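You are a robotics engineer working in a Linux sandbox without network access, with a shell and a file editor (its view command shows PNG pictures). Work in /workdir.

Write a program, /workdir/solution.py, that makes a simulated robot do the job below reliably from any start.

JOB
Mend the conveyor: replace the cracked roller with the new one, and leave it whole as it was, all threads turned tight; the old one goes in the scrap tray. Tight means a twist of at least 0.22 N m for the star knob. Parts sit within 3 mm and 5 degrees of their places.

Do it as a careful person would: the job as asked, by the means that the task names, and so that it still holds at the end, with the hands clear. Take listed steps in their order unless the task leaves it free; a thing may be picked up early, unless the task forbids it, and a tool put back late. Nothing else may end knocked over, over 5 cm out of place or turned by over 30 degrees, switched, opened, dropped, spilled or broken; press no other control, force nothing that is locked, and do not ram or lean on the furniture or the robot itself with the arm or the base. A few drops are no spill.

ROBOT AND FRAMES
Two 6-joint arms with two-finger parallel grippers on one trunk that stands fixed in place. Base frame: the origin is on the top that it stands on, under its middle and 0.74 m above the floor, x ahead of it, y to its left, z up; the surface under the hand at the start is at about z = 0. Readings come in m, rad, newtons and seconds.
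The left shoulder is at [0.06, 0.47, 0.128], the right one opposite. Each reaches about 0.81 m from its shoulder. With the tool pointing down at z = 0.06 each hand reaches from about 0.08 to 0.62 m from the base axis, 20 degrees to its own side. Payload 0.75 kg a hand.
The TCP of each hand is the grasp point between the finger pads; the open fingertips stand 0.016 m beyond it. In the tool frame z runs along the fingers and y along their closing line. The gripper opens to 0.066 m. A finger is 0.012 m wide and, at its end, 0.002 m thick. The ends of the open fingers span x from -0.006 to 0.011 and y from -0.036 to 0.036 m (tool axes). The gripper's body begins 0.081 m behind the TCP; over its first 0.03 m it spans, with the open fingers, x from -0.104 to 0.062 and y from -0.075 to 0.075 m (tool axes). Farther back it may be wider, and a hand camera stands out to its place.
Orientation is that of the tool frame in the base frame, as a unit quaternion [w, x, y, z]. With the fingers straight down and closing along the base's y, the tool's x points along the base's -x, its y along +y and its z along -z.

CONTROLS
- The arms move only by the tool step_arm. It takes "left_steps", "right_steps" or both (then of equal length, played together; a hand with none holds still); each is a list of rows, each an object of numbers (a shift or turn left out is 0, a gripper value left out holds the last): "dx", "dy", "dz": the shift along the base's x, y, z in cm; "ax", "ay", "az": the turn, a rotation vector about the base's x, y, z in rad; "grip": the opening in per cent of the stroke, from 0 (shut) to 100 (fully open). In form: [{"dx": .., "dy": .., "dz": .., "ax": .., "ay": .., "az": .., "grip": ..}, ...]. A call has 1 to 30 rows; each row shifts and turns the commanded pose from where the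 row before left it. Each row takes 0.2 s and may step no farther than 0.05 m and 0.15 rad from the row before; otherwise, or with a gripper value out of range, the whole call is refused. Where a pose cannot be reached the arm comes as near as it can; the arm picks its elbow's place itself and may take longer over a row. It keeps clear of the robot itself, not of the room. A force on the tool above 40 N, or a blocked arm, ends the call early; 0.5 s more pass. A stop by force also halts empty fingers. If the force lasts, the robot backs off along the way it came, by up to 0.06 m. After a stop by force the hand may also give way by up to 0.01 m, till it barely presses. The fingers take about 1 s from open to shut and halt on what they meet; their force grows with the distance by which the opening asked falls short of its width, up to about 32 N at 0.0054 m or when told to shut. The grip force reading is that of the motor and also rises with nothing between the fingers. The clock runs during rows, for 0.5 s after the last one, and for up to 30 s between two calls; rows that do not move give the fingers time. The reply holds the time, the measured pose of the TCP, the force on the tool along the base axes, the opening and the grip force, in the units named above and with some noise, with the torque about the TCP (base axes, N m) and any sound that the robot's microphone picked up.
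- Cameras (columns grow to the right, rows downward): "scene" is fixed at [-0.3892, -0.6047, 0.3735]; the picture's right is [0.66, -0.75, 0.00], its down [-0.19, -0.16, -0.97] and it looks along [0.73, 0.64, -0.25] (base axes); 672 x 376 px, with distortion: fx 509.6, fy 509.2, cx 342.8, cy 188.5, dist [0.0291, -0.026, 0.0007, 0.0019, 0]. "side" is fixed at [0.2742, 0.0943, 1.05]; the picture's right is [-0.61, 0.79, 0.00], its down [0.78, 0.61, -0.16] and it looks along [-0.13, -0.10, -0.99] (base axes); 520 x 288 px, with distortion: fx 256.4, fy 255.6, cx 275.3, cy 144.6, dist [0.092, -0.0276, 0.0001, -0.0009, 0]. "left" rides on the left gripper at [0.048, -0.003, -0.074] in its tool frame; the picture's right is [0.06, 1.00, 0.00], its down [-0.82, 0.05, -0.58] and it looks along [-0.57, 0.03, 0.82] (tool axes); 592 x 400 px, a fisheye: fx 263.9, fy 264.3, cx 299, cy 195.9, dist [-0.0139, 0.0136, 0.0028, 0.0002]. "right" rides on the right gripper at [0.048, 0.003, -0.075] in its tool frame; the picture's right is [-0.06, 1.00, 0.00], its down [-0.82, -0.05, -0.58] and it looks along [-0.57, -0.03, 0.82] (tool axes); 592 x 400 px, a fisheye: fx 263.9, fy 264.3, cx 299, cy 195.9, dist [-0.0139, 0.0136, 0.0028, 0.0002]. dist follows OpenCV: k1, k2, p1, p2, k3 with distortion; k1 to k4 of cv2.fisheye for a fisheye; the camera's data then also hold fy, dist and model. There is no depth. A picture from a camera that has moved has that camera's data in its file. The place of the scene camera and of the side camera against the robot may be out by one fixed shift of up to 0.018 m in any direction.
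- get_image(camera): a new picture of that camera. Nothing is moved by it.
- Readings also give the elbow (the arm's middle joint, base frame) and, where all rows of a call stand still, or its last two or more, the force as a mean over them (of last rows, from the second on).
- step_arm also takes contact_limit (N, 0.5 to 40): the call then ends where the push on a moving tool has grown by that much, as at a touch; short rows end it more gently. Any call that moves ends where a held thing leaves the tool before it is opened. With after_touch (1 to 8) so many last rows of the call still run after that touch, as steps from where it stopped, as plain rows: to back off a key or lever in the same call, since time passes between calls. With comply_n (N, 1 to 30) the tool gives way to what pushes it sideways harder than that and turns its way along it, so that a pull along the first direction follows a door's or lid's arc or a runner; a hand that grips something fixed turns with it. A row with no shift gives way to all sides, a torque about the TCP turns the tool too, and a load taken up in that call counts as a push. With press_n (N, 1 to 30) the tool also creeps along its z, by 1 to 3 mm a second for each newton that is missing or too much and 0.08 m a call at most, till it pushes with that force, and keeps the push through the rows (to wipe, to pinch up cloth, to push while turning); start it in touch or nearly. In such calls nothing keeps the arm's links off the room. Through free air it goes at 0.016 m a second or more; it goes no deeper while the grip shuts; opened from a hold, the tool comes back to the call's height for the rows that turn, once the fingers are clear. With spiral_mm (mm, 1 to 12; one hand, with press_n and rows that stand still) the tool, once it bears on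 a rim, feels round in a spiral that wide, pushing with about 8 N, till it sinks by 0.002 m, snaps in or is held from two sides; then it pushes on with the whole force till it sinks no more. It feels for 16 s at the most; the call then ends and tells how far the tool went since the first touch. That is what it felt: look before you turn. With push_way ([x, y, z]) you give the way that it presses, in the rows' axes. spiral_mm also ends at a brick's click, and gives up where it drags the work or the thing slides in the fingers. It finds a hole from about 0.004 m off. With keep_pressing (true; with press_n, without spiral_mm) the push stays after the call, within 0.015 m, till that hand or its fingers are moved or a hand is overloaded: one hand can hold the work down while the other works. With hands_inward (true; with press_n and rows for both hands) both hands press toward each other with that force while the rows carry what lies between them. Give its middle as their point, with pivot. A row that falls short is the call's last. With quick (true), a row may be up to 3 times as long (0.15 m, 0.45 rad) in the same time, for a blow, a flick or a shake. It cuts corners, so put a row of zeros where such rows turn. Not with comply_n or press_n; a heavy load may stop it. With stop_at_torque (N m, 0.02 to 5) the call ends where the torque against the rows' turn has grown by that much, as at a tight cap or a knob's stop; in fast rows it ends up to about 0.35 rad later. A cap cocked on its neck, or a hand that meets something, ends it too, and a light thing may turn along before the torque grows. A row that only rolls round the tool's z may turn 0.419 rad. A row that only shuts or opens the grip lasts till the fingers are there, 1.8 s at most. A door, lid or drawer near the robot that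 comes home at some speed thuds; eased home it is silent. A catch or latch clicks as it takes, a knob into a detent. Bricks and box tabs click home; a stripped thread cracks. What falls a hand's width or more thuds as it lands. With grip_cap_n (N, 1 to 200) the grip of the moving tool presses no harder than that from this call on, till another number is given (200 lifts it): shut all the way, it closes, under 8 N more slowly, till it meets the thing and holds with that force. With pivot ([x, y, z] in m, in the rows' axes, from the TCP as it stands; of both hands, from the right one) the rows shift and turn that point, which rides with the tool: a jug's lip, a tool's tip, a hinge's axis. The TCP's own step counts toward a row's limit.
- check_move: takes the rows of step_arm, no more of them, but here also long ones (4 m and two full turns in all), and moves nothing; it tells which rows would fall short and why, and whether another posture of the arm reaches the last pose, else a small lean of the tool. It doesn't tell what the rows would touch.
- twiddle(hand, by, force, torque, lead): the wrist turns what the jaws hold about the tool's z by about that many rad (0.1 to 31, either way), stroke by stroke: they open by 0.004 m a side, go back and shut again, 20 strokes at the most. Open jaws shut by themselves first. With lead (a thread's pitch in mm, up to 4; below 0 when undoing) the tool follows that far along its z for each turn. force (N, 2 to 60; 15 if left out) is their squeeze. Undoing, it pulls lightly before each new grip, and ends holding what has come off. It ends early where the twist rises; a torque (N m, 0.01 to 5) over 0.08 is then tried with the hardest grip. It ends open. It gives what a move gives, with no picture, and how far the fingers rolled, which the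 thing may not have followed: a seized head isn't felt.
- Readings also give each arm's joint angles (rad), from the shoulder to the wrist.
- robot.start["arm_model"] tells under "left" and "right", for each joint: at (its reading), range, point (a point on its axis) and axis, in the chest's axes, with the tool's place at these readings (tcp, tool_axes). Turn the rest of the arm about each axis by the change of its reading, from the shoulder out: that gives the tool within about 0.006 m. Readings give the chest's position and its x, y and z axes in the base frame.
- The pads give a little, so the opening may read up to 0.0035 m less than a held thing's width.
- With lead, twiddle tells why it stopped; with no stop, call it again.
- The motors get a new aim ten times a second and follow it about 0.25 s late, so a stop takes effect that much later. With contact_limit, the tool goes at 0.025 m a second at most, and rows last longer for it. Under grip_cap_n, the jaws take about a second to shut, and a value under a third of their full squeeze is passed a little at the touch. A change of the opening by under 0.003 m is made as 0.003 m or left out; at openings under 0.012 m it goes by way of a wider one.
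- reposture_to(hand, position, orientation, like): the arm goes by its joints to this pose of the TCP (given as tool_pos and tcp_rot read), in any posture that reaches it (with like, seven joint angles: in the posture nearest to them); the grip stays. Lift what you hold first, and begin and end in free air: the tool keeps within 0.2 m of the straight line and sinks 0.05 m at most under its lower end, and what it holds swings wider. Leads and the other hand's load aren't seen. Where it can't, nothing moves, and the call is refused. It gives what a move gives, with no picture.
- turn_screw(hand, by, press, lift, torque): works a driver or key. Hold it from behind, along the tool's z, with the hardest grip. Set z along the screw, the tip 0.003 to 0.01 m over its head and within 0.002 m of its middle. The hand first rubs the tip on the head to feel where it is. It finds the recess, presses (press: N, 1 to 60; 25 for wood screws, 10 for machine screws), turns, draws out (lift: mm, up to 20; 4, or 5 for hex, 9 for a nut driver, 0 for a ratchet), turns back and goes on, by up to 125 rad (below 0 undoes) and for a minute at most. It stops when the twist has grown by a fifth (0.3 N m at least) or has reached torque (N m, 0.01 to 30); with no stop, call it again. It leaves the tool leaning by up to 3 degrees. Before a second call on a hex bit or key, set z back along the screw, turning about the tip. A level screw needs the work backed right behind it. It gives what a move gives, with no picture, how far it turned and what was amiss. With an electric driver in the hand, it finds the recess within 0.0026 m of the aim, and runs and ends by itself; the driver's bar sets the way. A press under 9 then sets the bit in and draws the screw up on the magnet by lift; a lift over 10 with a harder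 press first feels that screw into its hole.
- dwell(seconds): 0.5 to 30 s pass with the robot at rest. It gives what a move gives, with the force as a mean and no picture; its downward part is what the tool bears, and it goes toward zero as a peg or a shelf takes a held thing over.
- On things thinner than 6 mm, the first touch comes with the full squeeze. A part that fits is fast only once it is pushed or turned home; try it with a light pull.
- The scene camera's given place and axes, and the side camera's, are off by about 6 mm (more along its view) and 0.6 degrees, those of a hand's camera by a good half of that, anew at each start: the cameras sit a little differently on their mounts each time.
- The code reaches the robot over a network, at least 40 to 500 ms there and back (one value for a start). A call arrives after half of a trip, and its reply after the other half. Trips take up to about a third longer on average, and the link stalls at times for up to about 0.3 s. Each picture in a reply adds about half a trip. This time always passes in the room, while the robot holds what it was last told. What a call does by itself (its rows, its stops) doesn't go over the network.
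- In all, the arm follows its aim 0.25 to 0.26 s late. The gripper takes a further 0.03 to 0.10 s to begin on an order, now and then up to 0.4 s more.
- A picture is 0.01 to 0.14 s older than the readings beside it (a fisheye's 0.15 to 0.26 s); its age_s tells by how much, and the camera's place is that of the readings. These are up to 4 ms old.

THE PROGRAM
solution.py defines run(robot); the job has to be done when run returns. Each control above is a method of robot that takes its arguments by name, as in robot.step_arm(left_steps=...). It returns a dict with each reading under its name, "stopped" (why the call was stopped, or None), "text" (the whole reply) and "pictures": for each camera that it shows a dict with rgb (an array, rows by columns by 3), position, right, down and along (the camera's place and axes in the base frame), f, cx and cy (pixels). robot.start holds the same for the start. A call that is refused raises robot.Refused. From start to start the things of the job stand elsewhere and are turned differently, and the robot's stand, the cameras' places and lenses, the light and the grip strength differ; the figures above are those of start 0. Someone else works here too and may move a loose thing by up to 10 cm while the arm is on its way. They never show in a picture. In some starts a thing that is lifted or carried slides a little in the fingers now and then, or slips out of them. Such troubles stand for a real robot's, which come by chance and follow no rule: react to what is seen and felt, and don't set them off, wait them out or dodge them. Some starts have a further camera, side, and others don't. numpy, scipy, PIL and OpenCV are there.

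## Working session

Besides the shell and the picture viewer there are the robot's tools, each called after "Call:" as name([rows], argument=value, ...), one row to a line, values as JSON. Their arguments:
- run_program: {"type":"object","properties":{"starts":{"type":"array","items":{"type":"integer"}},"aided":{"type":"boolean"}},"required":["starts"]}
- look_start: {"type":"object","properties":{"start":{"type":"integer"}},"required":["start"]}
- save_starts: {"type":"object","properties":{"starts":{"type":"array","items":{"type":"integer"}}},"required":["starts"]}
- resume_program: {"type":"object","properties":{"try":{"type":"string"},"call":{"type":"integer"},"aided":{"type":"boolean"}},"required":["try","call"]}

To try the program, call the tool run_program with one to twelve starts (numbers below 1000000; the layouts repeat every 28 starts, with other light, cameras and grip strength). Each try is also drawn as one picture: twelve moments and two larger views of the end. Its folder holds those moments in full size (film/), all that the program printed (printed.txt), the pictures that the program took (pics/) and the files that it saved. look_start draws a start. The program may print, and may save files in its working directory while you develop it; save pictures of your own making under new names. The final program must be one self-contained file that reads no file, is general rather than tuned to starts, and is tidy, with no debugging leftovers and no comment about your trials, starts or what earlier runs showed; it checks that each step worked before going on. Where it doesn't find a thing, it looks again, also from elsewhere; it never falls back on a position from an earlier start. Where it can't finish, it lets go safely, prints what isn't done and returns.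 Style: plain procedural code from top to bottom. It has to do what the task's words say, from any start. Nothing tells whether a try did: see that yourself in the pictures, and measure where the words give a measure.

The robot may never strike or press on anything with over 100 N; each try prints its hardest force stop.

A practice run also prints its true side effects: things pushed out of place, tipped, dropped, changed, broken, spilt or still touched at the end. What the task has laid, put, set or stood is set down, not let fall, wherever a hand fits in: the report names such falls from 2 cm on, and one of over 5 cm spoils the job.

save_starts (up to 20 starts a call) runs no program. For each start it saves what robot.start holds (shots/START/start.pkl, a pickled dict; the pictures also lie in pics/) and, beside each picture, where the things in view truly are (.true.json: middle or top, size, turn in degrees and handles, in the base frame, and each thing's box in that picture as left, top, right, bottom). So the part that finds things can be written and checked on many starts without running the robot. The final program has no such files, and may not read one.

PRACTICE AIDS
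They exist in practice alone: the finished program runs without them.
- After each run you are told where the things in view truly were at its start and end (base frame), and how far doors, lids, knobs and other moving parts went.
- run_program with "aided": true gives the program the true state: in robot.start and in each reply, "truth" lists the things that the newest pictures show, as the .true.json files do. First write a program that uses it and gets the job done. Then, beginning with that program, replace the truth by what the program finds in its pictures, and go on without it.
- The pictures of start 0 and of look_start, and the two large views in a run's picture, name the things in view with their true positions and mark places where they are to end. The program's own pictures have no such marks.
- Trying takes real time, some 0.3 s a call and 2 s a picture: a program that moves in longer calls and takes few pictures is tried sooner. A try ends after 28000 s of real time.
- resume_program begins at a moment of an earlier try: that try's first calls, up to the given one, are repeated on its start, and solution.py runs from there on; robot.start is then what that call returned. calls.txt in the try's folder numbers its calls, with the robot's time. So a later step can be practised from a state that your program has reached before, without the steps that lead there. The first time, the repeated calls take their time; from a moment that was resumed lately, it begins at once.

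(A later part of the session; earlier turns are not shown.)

View /workdir/v/scene0.png

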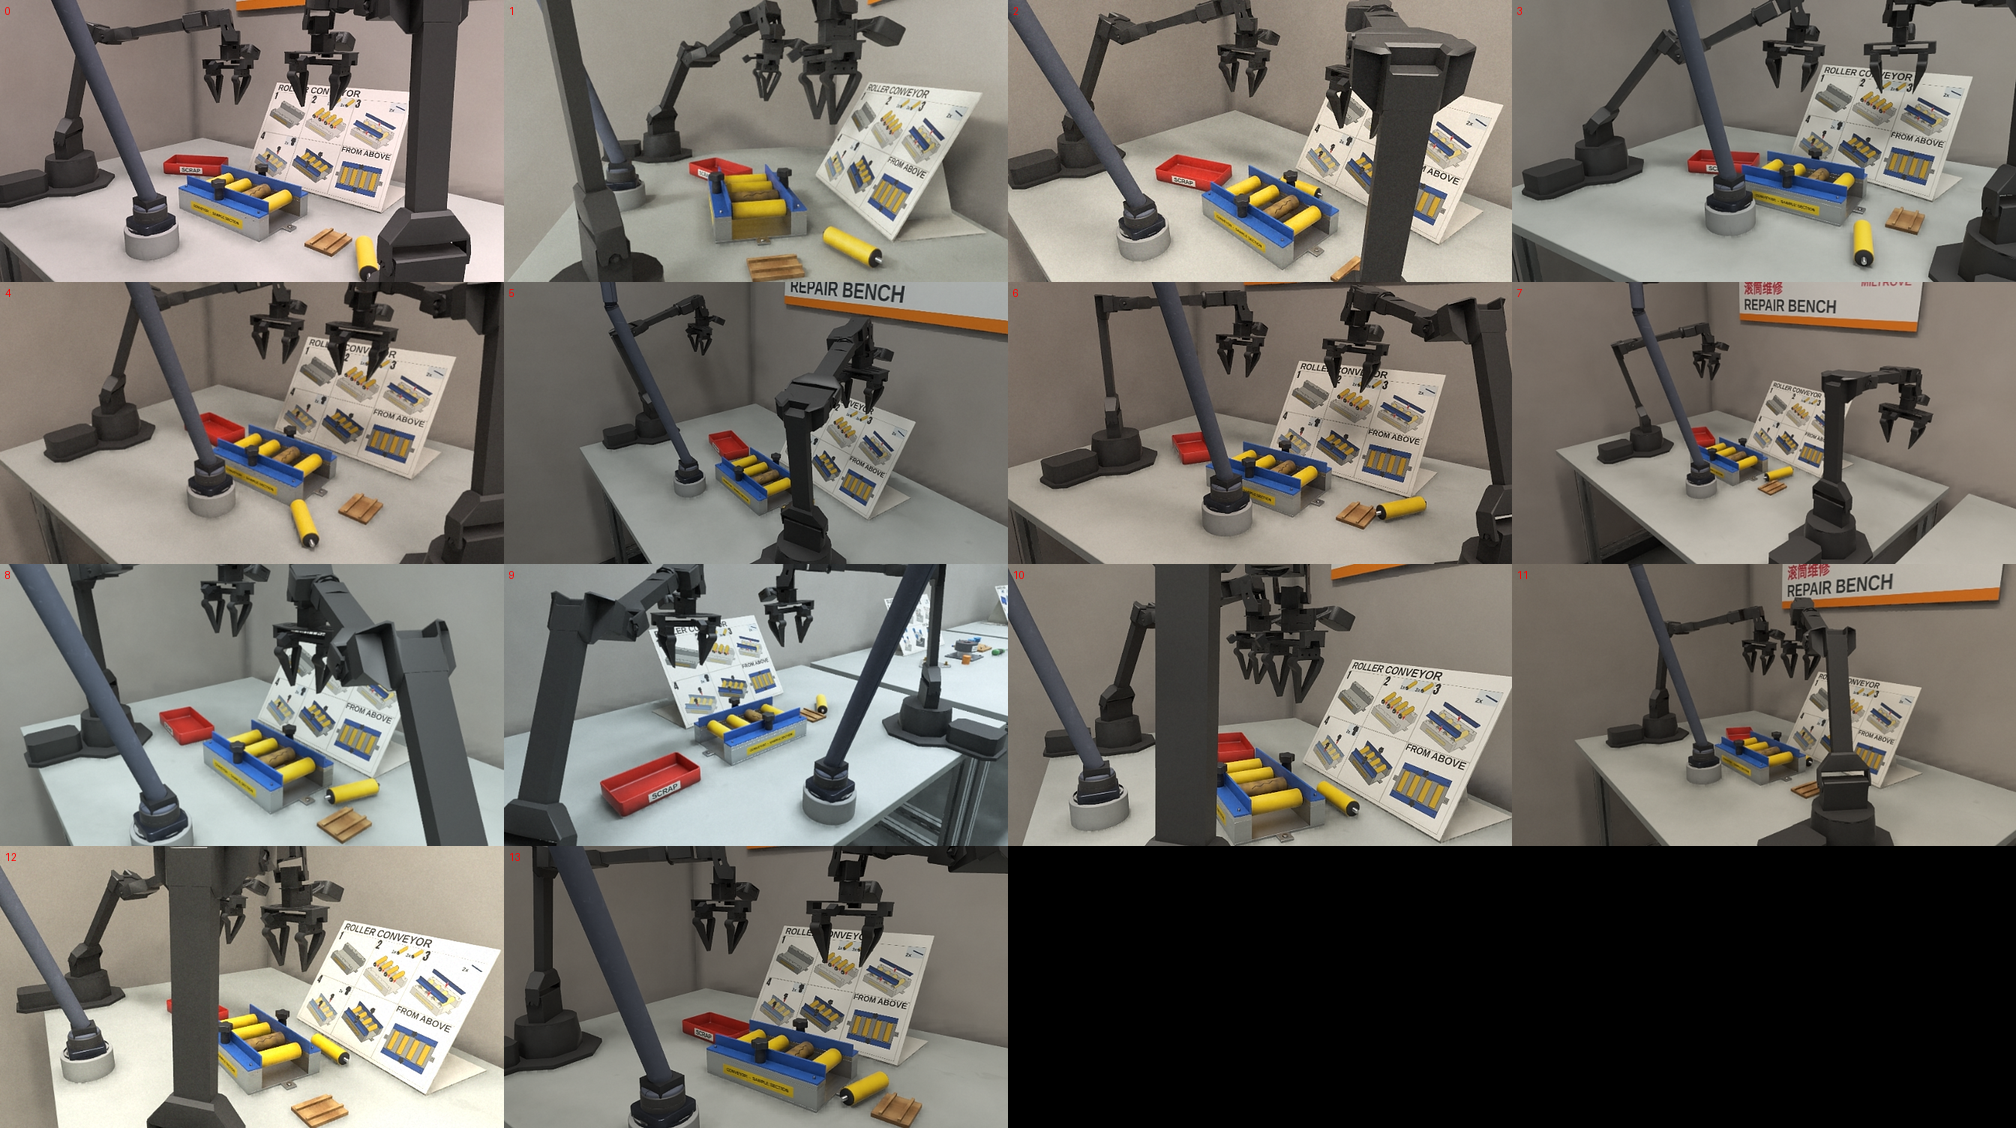

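View /workdir/v/side0.png

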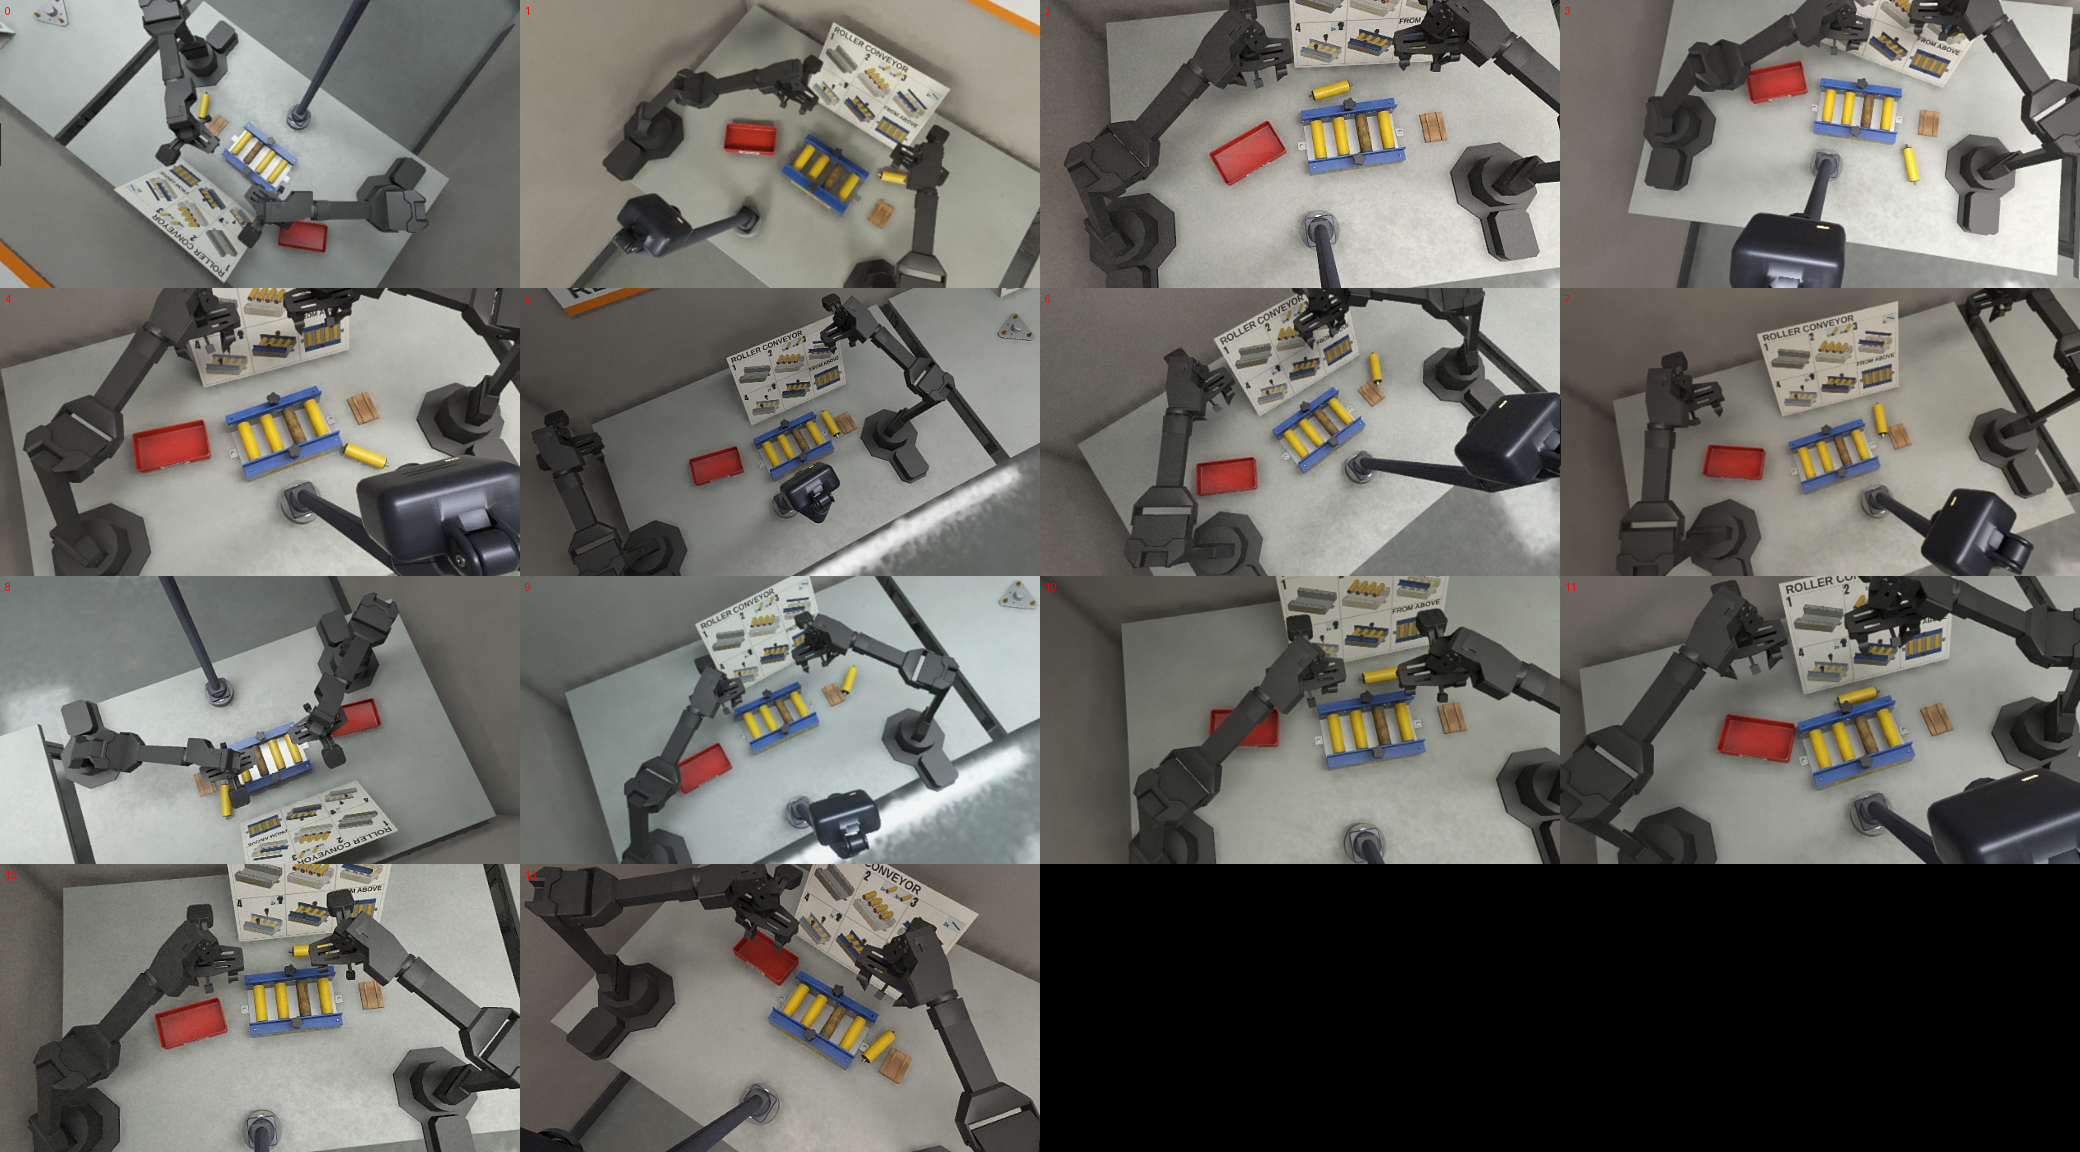

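```bash
cd /workdir; cat > explib.py <<'E'
import numpy as np, pickle, time
from scipy.spatial.transform import Rotation as Rot
DOWN = np.array([[-1.,0,0],[0,1,0],[0,0,-1]])
S = {}
LOG = []
def q2R(q): return Rot.from_quat([q[1],q[2],q[3],q[0]]).as_matrix()
def rv(v): return Rot.from_rotvec(v).as_matrix()
def pose(h): return np.array(S['r'][h+'_tool_pos']), q2R(S['r'][h+'_tcp_rot'])
def keep(r,tag=''):
    if 'left_tool_pos' in r: S['r']=r
    LOG.append((tag,{k:v for k,v in r.items()}))
    return r
def save(): pickle.dump(LOG,open('log.pkl','wb'))
def show(h,tag=''):
    r=S['r']; p,R=pose(h)
    print(tag,'t',r['time'],h,p,'rot',np.degrees(Rot.from_matrix(R@DOWN.T).as_rotvec()).round(2),'F',r[h+'_contact_force'],'T',r[h+'_ft_torque'],'gap',r[h+'_finger_gap'],r[h+'_grasp_force'],'stop',r['stopped'],'pics',list(r.get('pictures',{})))
def rel(robot,h,d=(0,0,0),a=(0,0,0),grip=None,step=0.03,astep=0.12,hold=0,**kw):
    d=np.array(d,float);a=np.array(a,float)
    n=int(max(1,np.ceil(np.linalg.norm(d)/step),np.ceil(np.linalg.norm(a)/astep)))
    row=dict(dx=d[0]*100/n,dy=d[1]*100/n,dz=d[2]*100/n,ax=a[0]/n,ay=a[1]/n,az=a[2]/n)
    if grip is not None: row['grip']=grip
    rows=[dict(row) for _ in range(n)]+[dict(dx=0.0)]*hold
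    for i in range(0,len(rows),30):
        r=keep(robot.step_arm(**{h+'_steps':rows[i:i+30]},**kw))
    return r
def goto(robot,h,p,R=DOWN,it=1,**kw):
    for i in range(it):
        p0,R0=pose(h)
        r=rel(robot,h,np.array(p)-p0,Rot.from_matrix(R@R0.T).as_rotvec(),**kw)
    return r
def snap(robot,h,tag=''):
    return keep(robot.get_image(camera=h),'img '+tag)
E
cat > e1.py <<'E'
def run(robot):
    keep(robot.start)
    print([a for a in dir(robot) if not a.startswith('_')])
    T=robot.start['truth']
    print(type(T), T if not isinstance(T,dict) else T.keys())
    C=np.array([0.23,-0.02,0])
    r=goto(robot,'left',[0.28,0.25,0.25]); print(r.keys()); print(r['text'])
    h='right'
    goto(robot,h,C+[0.04,0,0.2]); show(h)
    r=snap(robot,h); print(r.keys()); print(r['text'])
    for p,yaw,pit in [([0.04,0,0.14],0,0),([-0.06,0,0.13],0,0),([-0.07,-0.1,0.09],0,0),([0.07,-0.1,0.09],0,0),([0.0,-0.1,0.13],1.57,0),([-0.07,-0.0,0.13],1.57,0),([0.0,-0.0,0.14],1.57,0)]:
        R=rv([0,0,yaw])@DOWN
        p0,R0=pose(h)
        goto(robot,h,[p0[0],p0[1],0.15],R0); show(h,'up')
        goto(robot,h,C+[p[0],p[1],0.15],R); show(h,'over')
        for k in range(3):
            goto(robot,h,C+p,R); show(h,str(C+p))
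        robot.dwell(seconds=0.5)
        snap(robot,h)
    snap(robot,'scene')
    save()
E
cat explib.py e1.py > solution.py
```

```text
(no output)
```

Call:
run_program(starts=[0], aided=true)

```text
start 0: the program ran to its end; ended at 46 s after 53 calls; force stops 0; side effects: none; picture: runs/003_start0/film.png
truly, at the start (base frame, m): yellow roller middle [0.23, 0.07, 0.046], turned -90.0 degrees; yellow roller middle [0.23, 0.01, 0.046], turned -90.0 degrees; new roller middle [0.205, -0.339, 0.016], turned -60.0 degrees; yellow roller middle [0.23, -0.11, 0.046], turned -90.0 degrees; side guide middle [0.3, -0.02, 0.063], turned -90.0 degrees; side guide middle [0.16, -0.02, 0.063], turned 90.0 degrees; star knob middle [0.302, -0.021, 0.075], turned -90.0 degrees; star knob middle [0.158, -0.021, 0.075], turned -90.0 degrees; cracked roller middle [0.23, -0.05, 0.046], turned -90.0 degrees; scrap top [0.36, 0.293, 0.004], turned -60.0 degrees; scrap tray middle [0.36, 0.293, 0.018], turned -60.0 degrees; leaflet middle [0.523, -0.06, 0.133], turned -90.0 degrees
truly, at the end (base frame, m): yellow roller middle [0.23, 0.07, 0.046], turned -90.0 degrees; yellow roller middle [0.23, 0.01, 0.046], turned -90.0 degrees; new roller middle [0.205, -0.339, 0.016], turned -60.0 degrees; yellow roller middle [0.23, -0.11, 0.046], turned -90.0 degrees; side guide middle [0.3, -0.02, 0.063], turned -90.0 degrees; side guide middle [0.16, -0.02, 0.063], turned 90.0 degrees; star knob middle [0.302, -0.021, 0.075], turned -90.0 degrees; star knob middle [0.158, -0.021, 0.075], turned -90.0 degrees; cracked roller middle [0.23, -0.05, 0.046], turned -90.0 degrees; scrap top [0.36, 0.293, 0.004], turned -60.0 degrees; scrap tray middle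 [0.36, 0.293, 0.018], turned -60.0 degrees; leaflet middle [0.523, -0.06, 0.133], turned -90.0 degrees
9 0.   0.34] F [0.9, 1.9, 10.0] T [0.2, 0.17, 0.07] gap 0.0659 0.1 stop None pics []
[ 0.3  -0.12  0.09] t 25.5 right [ 0.301  -0.117   0.0927] rot [ 0.46 -0.46  0.23] F [2.5, 3.5, 11.8] T [0.38, 0.2, 0.09] gap 0.0661 0.1 stop None pics []
up t 27.6 right [ 0.2979 -0.1247  0.1283] rot [-2.29  1.03 -0.11] F [-0.1, 0.7, -2.0] T [0.11, -0.05, -0.01] gap 0.0661 0.2 stop None pics []
over t 31.0 right [ 0.2365 -0.1172  0.1582] rot [ 2.03  1.65 89.01] F [1.9, 5.0, -0.2] T [0.09, -0.05, -0.03] gap 0.0661 0.0 stop None pics []
[ 0.23 -0.12  0.13] t 31.7 right [ 0.2282 -0.1213  0.1304] rot [ 0.13  0.51 90.4 ] F [2.1, 3.4, -0.1] T [-0.04, 0.03, 0.02] gap 0.0661 0.1 stop None pics []
[ 0.23 -0.12  0.13] t 32.5 right [ 0.2298 -0.1207  0.13  ] rot [ 0.    0.   90.32] F [0.8, 4.2, 0.1] T [-0.07, 0.08, 0.02] gap 0.0661 0.0 stop None pics []
[ 0.23 -0.12  0.13] t 33.3 right [ 0.2298 -0.1207  0.13  ] rot [-0.13  0.13 89.84] F [1.0, 1.8, -1.1] T [0.03, 0.0, -0.01] gap 0.0661 0.1 stop None pics []
up t 35.2 right [ 0.2296 -0.1216  0.1445] rot [-0.25  0.76 89.84] F [0.6, 0.5, -1.9] T [0.09, -0.02, 0.0] gap 0.0661 0.1 stop None pics []
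over t 36.7 right [ 0.1609 -0.022   0.1586] rot [ 0.   -1.15 89.84] F [-1.4, -3.8, -1.8] T [0.11, 0.04, 0.0] gap 0.0661 0.0 stop None pics []
[ 0.16 -0.02  0.13] t 37.5 right [ 0.1614 -0.0166  0.1351] rot [ 0.25 -1.15 89.84] F [0.6, 0.9, 1.6] T [-0.1, -0.01, -0.01] gap 0.0661 0.1 stop None pics []
[ 0.16 -0.02  0.13] t 38.5 right [ 0.1591 -0.0187  0.1284] rot [ 0.13  0.13 90.  ] F [0.0, 1.8, 1.2] T [-0.06, 0.03, 0.02] gap 0.0661 0.0 stop None pics []
[ 0.16 -0.02  0.13] t 39.3 right [ 0.1593 -0.019   0.1282] rot [ 0.13  0.13 90.16] F [0.6, 0.4, 0.6] T [0.12, 0.0, 0.03] gap 0.0661 0.1 stop None pics []
up t 41.2 right [ 0.1589 -0.0229  0.1385] rot [-1.02  1.65 89.99] F [0.1, -1.2, -1.2] T [0.07, 0.01, -0.01] gap 0.0661 0.0 stop None pics []
over t 42.4 right [ 0.2294 -0.0207  0.1599] rot [ 0.51 -0.89 89.67] F [-1.4, -5.5, -1.6] T [0.04, -0.08, -0.01] gap 0.0661 0.0 stop None pics []
[ 0.23 -0.02  0.14] t 43.1 right [ 0.2299 -0.0172  0.1445] rot [ 0.51 -0.64 90.4 ] F [0.4, -0.1, 1.7] T [-0.08, 0.0, -0.01] gap 0.0661 0.0 stop None pics []
[ 0.23 -0.02  0.14] t 43.9 right [ 0.2294 -0.0189  0.1406] rot [ 0.25 -0.13 90.16] F [0.2, 0.8, 2.1] T [-0.04, -0.02, -0.01] gap 0.0661 0.0 stop None pics []
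[ 0.23 -0.02  0.14] t 44.6 right [ 0.2295 -0.0199  0.1383] rot [ 0.13  0.13 90.  ] F [-0.4, 0.7, 1.5] T [-0.08, 0.06, 0.01] gap 0.0661 0.1 stop None pics []
```

```bash
cd /workdir; ls runs/003_start0 runs/003_start0/pics; head -60 runs/003_start0/printed.txt | cut -c1-260; head -8 runs/003_start0/calls.txt
```

```text
runs/003_start0:
calls.txt
film
film.png
log.pkl
pics
printed.txt
solution.py

runs/003_start0/pics:
000_left.json
000_left.png
000_right.json
000_right.png
000_scene.json
000_scene.png
000_side.json
000_side.png
003_right.json
003_right.png
011_right.json
011_right.png
019_right.json
019_right.png
027_right.json
027_right.png
035_right.json
035_right.png
043_right.json
043_right.png
051_right.json
051_right.png
059_right.json
059_right.png
060_scene.json
060_scene.png
['Refused', 'start']
<class 'list'> [{'name': 'yellow roller', 'centre': [0.23, 0.07, 0.046], 'size': [0.032, 0.128, 0.032], 'yaw': -90.0, 'tilt': 0, 'foot_top_z': [0.03, 0.062]}, {'name': 'yellow roller', 'centre': [0.23, 0.01, 0.046], 'size': [0.032, 0.128, 0.032], 'yaw': -90.0,
dict_keys(['stopped', 'text', 'time', 'left_tool_pos', 'left_tcp_rot', 'left_contact_force', 'left_ft_torque', 'left_finger_gap', 'left_grasp_force', 'left_joint angles', 'left_elbow', 'right_tool_pos', 'right_tcp_rot', 'right_contact_force', 'right_ft_torque'
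time: 1.7
left_tool_pos: [0.282, 0.2495, 0.2517]
left_tcp_rot: [-0.002, -0.001, 1.0, 0.002]
left_contact_force: [1.9, -3.2, 3.1]
left_ft_torque: [0.1, 0.1, 0.02]
left_finger_gap: 0.0661
left_grasp_force: 0.0
left_joint angles: [0.782, -0.148, 0.0, 1.66, 0.0, 1.637, 0.784]
left_elbow: [0.0701, 0.46, 0.434]
right_tool_pos: [0.3061, -0.1756, 0.2667]
right_tcp_rot: [-0.004, -0.002, 1.0, -0.005]
right_contact_force: [0.0, -0.8, 0.2]
right_ft_torque: [0.02, 0.03, 0.05]
right_finger_gap: 0.0661
right_grasp_force: 0.1
right_joint angles: [0.874, 0.103, 0.0, 1.312, 0.0, 1.74, 0.871]
right_elbow: [0.1179, -0.4011, 0.4201]
left joints allow a turn about the tool's z of: [3.84, -2.269]
chest position: [-0.0001, 0.0001, 0.1281]
chest axes: [[1.0, 0.0, 0.0], [0.0, 1.0, 0.0], [0.0, 0.0, 1.0]]
 t 3.5 right [ 0.2696 -0.021   0.1976] rot [-0.11  0.    0.11] F [-2.4, -5.9, -2.3] T [0.09, 0.01, 0.03] gap 0.0661 0.1 stop None pics []
dict_keys(['stopped', 'text', 'taken', 'truth', 'pictures'])
taken
up t 4.5 right [ 0.2698 -0.02    0.1481] rot [-0.34  0.    0.23] F [1.7, 2.6, 1.0] T [-0.04, 0.05, 0.03] gap 0.0661 0.0 stop None pics []
over t 5.3 right [ 0.2699 -0.02    0.1476] rot [-0.34  0.   -0.23] F [1.1, 3.1, 0.3] T [-0.04, 0.07, 0.02] gap 0.0661 0.2 stop None pics []
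[ 0.27 -0.02  0.14] t 6.0 right [ 0.2693 -0.0199  0.1402] rot [-0.11  0.23 -0.11] F [2.2, 4.9, 1.0] T [-0.1, 0.01, 0.0] gap 0.0661 0.1 stop None pics []
[ 0.27 -0.02  0.14] t 6.8 right [ 0.2701 -0.0206  0.1366] rot [-0.11  0.   -0.11] F [3.2, 5.4, 1.4] T [-0.1, 0.08, 0.02] gap 0.0661 0.1 stop None pics []
[ 0.27 -0.02  0.14] t 7.5 right [ 0.2698 -0.0217  0.1368] rot [-0.34  0.11 -0.11] F [-0.7, -0.6, -3.0] T [0.07, -0.02, 0.03] gap 0.0661 0.1 stop None pics []
up t 9.4 right [ 0.2698 -0.022   0.1478] rot [-0.69  0.23 -0.23] F [-0.5, 0.3, -2.2] T [0.13, -0.06, -0.02] gap 0.0661 0.1 stop None pics []
over t 10.8 right [ 0.1724 -0.0168  0.1573] rot [ 0.46 -0.46  0.8 ] F [0.2, 6.3, 0.7] T [-0.07, -0.03, 0.01] gap 0.0661 0.1 stop None pics []
[ 0.17 -0.02  0.13] t 11.6 right [ 0.1706 -0.0217  0.1337] rot [ 0.11 -0.34 -0.34] F [1.1, 4.8, 0.3] T [-0.12, 0.04, 0.03] gap 0.0661 0.1 stop None pics []
[ 0.17 -0.02  0.13] t 12.3 right [ 0.17   -0.0208  0.132 ] rot [ 0.34 -0.23 -0.34] F [0.8, 1.8, 0.2] T [-0.07, -0.04, -0.01] gap 0.0661 0.1 stop None pics []
[ 0.17 -0.02  0.13] t 13.1 right [ 0.1699 -0.0205  0.132 ] rot [ 0.46 -0.23 -0.23] F [0.8, 0.7, 0.5] T [-0.12, 0.0, -0.02] gap 0.0661 0.2 stop None pics []
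up t 15.0 right [ 0.1689 -0.0224  0.1414] rot [-0.46  0.23 -0.11] F [-0.4, -1.3, -1.2] T [0.1, -0.07, 0.03] gap 0.0661 0.1 stop None pics []
over t 16.3 right [ 0.159  -0.1161  0.1553] rot [0.34 0.11 0.34] F [1.1, 4.7, 0.2] T [-0.08, 0.01, 0.01] gap 0.0661 0.0 stop None pics []
[ 0.16 -0.12  0.09] t 17.5 right [ 0.1583 -0.12    0.0984] rot [ 1.26 -0.34  0.11] F [0.5, 1.0, 1.5] T [-0.07, 0.04, 0.0] gap 0.0661 0.1 stop None pics []
[ 0.16 -0.12  0.09] t 18.2 right [ 0.1592 -0.1206  0.0886] rot [0.   0.   0.11] F [-0.2, -0.6, 1.1] T [0.03, 0.0, 0.0] gap 0.0661 0.0 stop None pics []
[ 0.16 -0.12  0.09] t 19.0 right [ 0.1597 -0.1211  0.0881] rot [-0.11  0.    0.11] F [-1.2, -2.8, 0.1] T [0.13, 0.0, -0.04] gap 0.0661 0.2 stop None pics []
up t 21.3 right [ 0.1603 -0.1224  0.1408] rot [-1.72  0.34  0.11] F [-0.5, 0.5, -2.6] T [0.11, 0.01, 0.0] gap 0.0661 0.0 stop None pics []
over t 22.9 right [ 0.2982 -0.1215  0.1574] rot [ 1.03 -0.23 -0.46] F [-2.1, -3.7, -0.7] T [0.06, -0.06, 0.0] gap 0.0661 0.1 stop None pics []
[ 0.3  -0.12  0.09] t 24.0 right [ 0.3012 -0.1164  0.0946] rot [0.8  0.11 0.23] F [0.3, 1.4, 2.0] T [-0.06, 0.05, -0.03] gap 0.0661 0.0 stop None pics []
[ 0.3  -0.12  0.09] t 24.8 right [ 0.3011 -0.1169  0.0927] rot [0.69 0.   0.34] F [0.9, 1.9, 10.0] T [0.2, 0.17, 0.07] gap 0.0659 0.1 stop None pics []
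[ 0.3  -0.12  0.09] t 25.5 right [ 0.301  -0.117   0.0927] rot [ 0.46 -0.46  0.23] F [2.5, 3.5, 11.8] T [0.38, 0.2, 0.09] gap 0.0661 0.1 stop None pics []
up t 27.6 right [ 0.2979 -0.1247  0.1283] rot [-2.29  1.03 -0.11] F [-0.1, 0.7, -2.0] T [0.11, -0.05, -0.01] gap 0.0661 0.2 stop None pics []
over t 31.0 right [ 0.2365 -0.1172  0.1582] rot [ 2.03  1.65 89.01] F [1.9, 5.0, -0.2] T [0.09, -0.05, -0.03] gap 0.0661 0.0 stop None pics []
[ 0.23 -0.12  0.13] t 31.7 right [ 0.2282 -0.1213  0.1304] rot [ 0.13  0.51 90.4 ] F [2.1, 3.4, -0.1] T [-0.04, 0.03, 0.02] gap 0.0661 0.1 stop None pics []
[ 0.23 -0.12  0.13] t 32.5 right [ 0.2298 -0.1207  0.13  ] rot [ 0.    0.   90.32] F [0.8, 4.2, 0.1] T [-0.07, 0.08, 0.02] gap 0.0661 0.0 stop None pics []
[ 0.23 -0.12  0.13] t 33.3 right [ 0.2298 -0.1207  0.13  ] rot [-0.13  0.13 89.84] F [1.0, 1.8, -1.1] T [0.03, 0.0, -0.01] gap 0.0661 0.1 stop None pics []
up t 35.2 right [ 0.2296 -0.1216  0.1445] rot [-0.25  0.76 89.84] F [0.6, 0.5, -1.9] T [0.09, -0.02, 0.0] gap 0.0661 0.1 stop None pics []
over t 36.7 right [ 0.1609 -0.022   0.1586] rot [ 0.   -1.15 89.84] F [-1.4, -3.8, -1.8] T [0.11, 0.04, 0.0] gap 0.0661 0.0 stop None pics []
[ 0.16 -0.02  0.13] t 37.5 right [ 0.1614 -0.0166  0.1351] rot [ 0.25 -1.15 89.84] F [0.6, 0.9, 1.6] T [-0.1, -0.01, -0.01] gap 0.0661 0.1 stop None pics []
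[ 0.16 -0.02  0.13] t 38.5 right [ 0.1591 -0.0187  0.1284] rot [ 0.13  0.13 90.  ] F [0.0, 1.8, 1.2] T [-0.06, 0.03, 0.02] gap 0.0661 0.0 stop None pics []
[ 0.16 -0.02  0.13] t 39.3 right [ 0.1593 -0.019   0.1282] rot [ 0.13  0.13 90.16] F [0.6, 0.4, 0.6] T [0.12, 0.0, 0.03] gap 0.0661 0.1 stop None pics []
up t 41.2 right [ 0.1589 -0.0229  0.1385] rot [-1.02  1.65 89.99] F [0.1, -1.2, -1.2] T [0.07, 0.01, -0.01] gap 0.0661 0.0 stop None pics []
over t 42.4 right [ 0.2294 -0.0207  0.1599] rot [ 0.51 -0.89 89.67] F [-1.4, -5.5, -1.6] T [0.04, -0.08, -0.01] gap 0.0661 0.0 stop None pics []
[ 0.23 -0.02  0.14] t 43.1 right [ 0.2299 -0.0172  0.1445] rot [ 0.51 -0.64 90.4 ] F [0.4, -0.1, 1.7] T [-0.08, 0.0, -0.01] gap 0.0661 0.0 stop None pics []
[ 0.23 -0.02  0.14] t 43.9 right [ 0.2294 -0.0189  0.1406] rot [ 0.25 -0.13 90.16] F [0.2, 0.8, 2.1] T [-0.04, -0.02, -0.01] gap 0.0661 0.0 stop None pics []
1 1.7 s step_arm
2 3.5 s step_arm
3 3.5 s get_image
4 4.5 s step_arm
5 5.3 s step_arm
6 6.0 s step_arm
7 6.8 s step_arm
8 7.5 s step_arm
```

```bash
cd /workdir; cat > mont.py <<'E'
import sys
from PIL import Image, ImageDraw
import os
def mont(files,out,cols=2,scale=1.0,crop=None):
    ims=[]
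    for f in files:
        im=Image.open(f).convert('RGB')
        if crop: im=im.crop(crop)
        im=im.resize((int(im.width*scale),int(im.height*scale)),Image.LANCZOS)
        ImageDraw.Draw(im).text((4,4),os.path.basename(f),fill=(255,0,0))
        ims.append(im)
    w=max(i.width for i in ims);h=max(i.height for i in ims)
    W=Image.new('RGB',(w*cols,h*((len(ims)+cols-1)//cols)))
    for i,im in enumerate(ims): W.paste(im,(w*(i%cols),h*(i//cols)))
    W.save(out)
if __name__=='__main__':
    mont(sys.argv[4:],sys.argv[1],int(sys.argv[2]),float(sys.argv[3]))
E
python3 mont.py v/a.png 3 1.1 runs/003_start0/pics/0{03,11,19,27,35,43,51,59}_right.png
```

```text
(no output)
```

View /workdir/v/a.png

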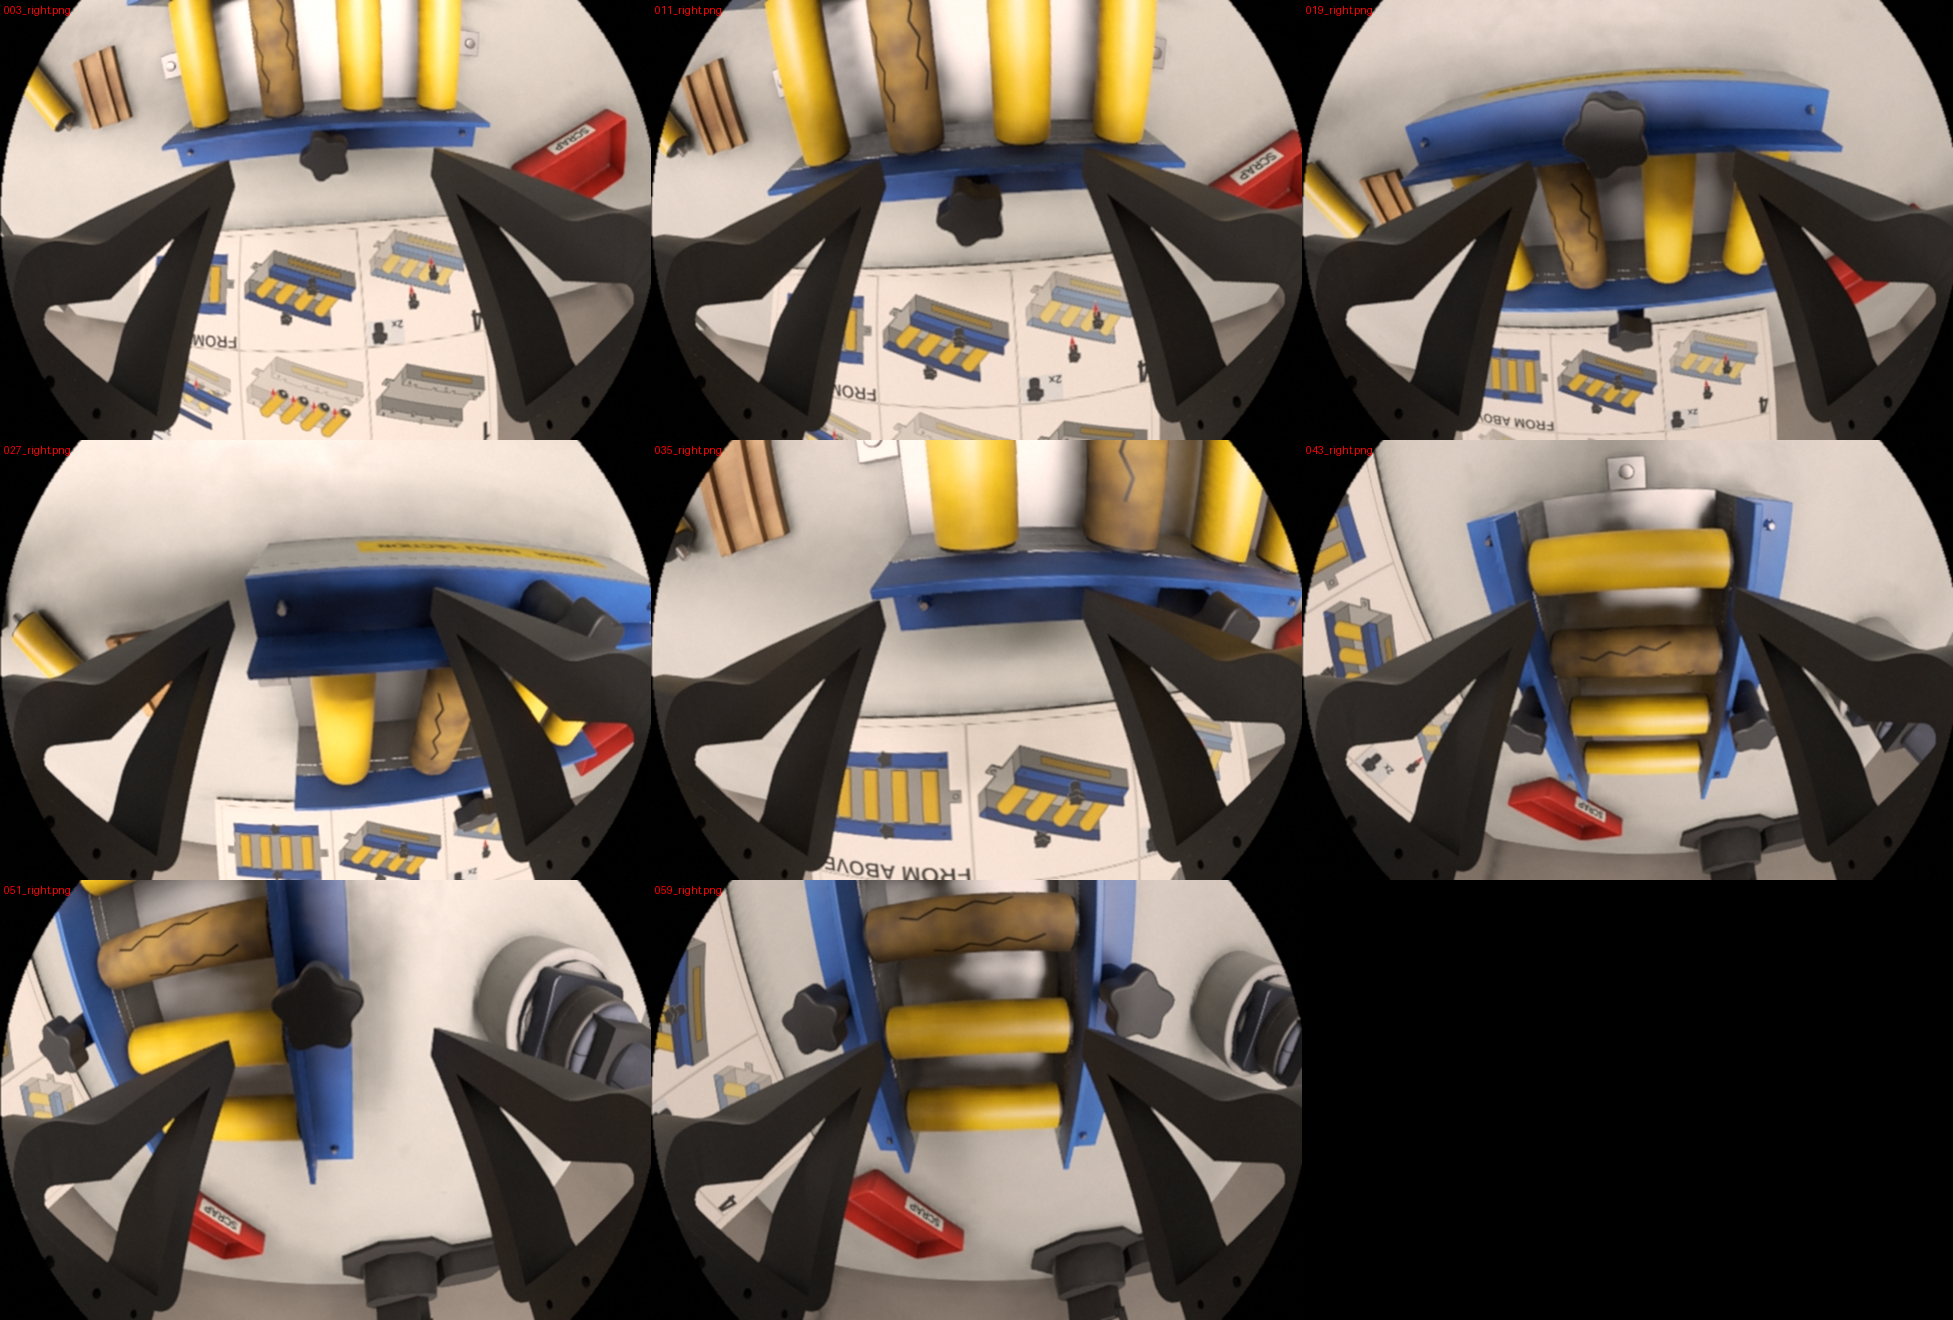

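```bash
cd /workdir; cat > dev.py <<'E'
"""offline helpers"""
import json, numpy as np, cv2, pickle
from PIL import Image
def loadpic(f):
    f=f.replace('.png','').replace('.json','')
    d=json.load(open(f+'.json'))
    for k in ('position','right','down','along','dist'): d[k]=np.array(d[k],float)
    d['rgb']=np.array(Image.open(f+'.png').convert('RGB'))
    return d
def zoom(img,box,s):
    x0,y0,x1,y1=box
    return cv2.resize(img[y0:y1,x0:x1],None,fx=s,fy=s,interpolation=cv2.INTER_CUBIC)
def gam(img,g=0.6): return (255*(img/255.)**g).astype(np.uint8)
def save(f,img): Image.fromarray(img).save(f)
def grid(ims,cols):
    h=max(i.shape[0] for i in ims);w=max(i.shape[1] for i in ims)
    W=np.zeros((h*((len(ims)+cols-1)//cols),w*cols,3),np.uint8)
    for k,i in enumerate(ims): W[h*(k//cols):h*(k//cols)+i.shape[0],w*(k%cols):w*(k%cols)+i.shape[1]]=i
    return W
def ticks(img,box,s,st=20):
    z=zoom(img,box,s).copy()
    for x in range((box[0]//st+1)*st,box[2],st):
        X=int((x-box[0]+.5)*s); cv2.line(z,(X,0),(X,8),(255,0,0),1); cv2.putText(z,str(x),(X-10,20),0,.4,(255,0,0),1)
    for y in range((box[1]//st+1)*st,box[3],st):
        Y=int((y-box[1]+.5)*s); cv2.line(z,(0,Y),(8,Y),(255,0,0),1); cv2.putText(z,str(y),(10,Y+4),0,.4,(255,0,0),1)
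    return z
E
python3 -c "
from dev import *
a=loadpic('runs/003_start0/pics/027_right')['rgb']
b=loadpic('runs/003_start0/pics/043_right')['rgb']
c=loadpic('runs/003_start0/pics/051_right')['rgb']
d=loadpic('runs/003_start0/pics/035_right')['rgb']
save('v/a.png',grid([ticks(gam(a),(190,80,390,230),4),ticks(gam(b),(300,10,500,160),4),ticks(gam(a),(392,80,592,230),4),ticks(gam(d),(180,50,380,200),4)],2))
"
```

```text
(no output)
```

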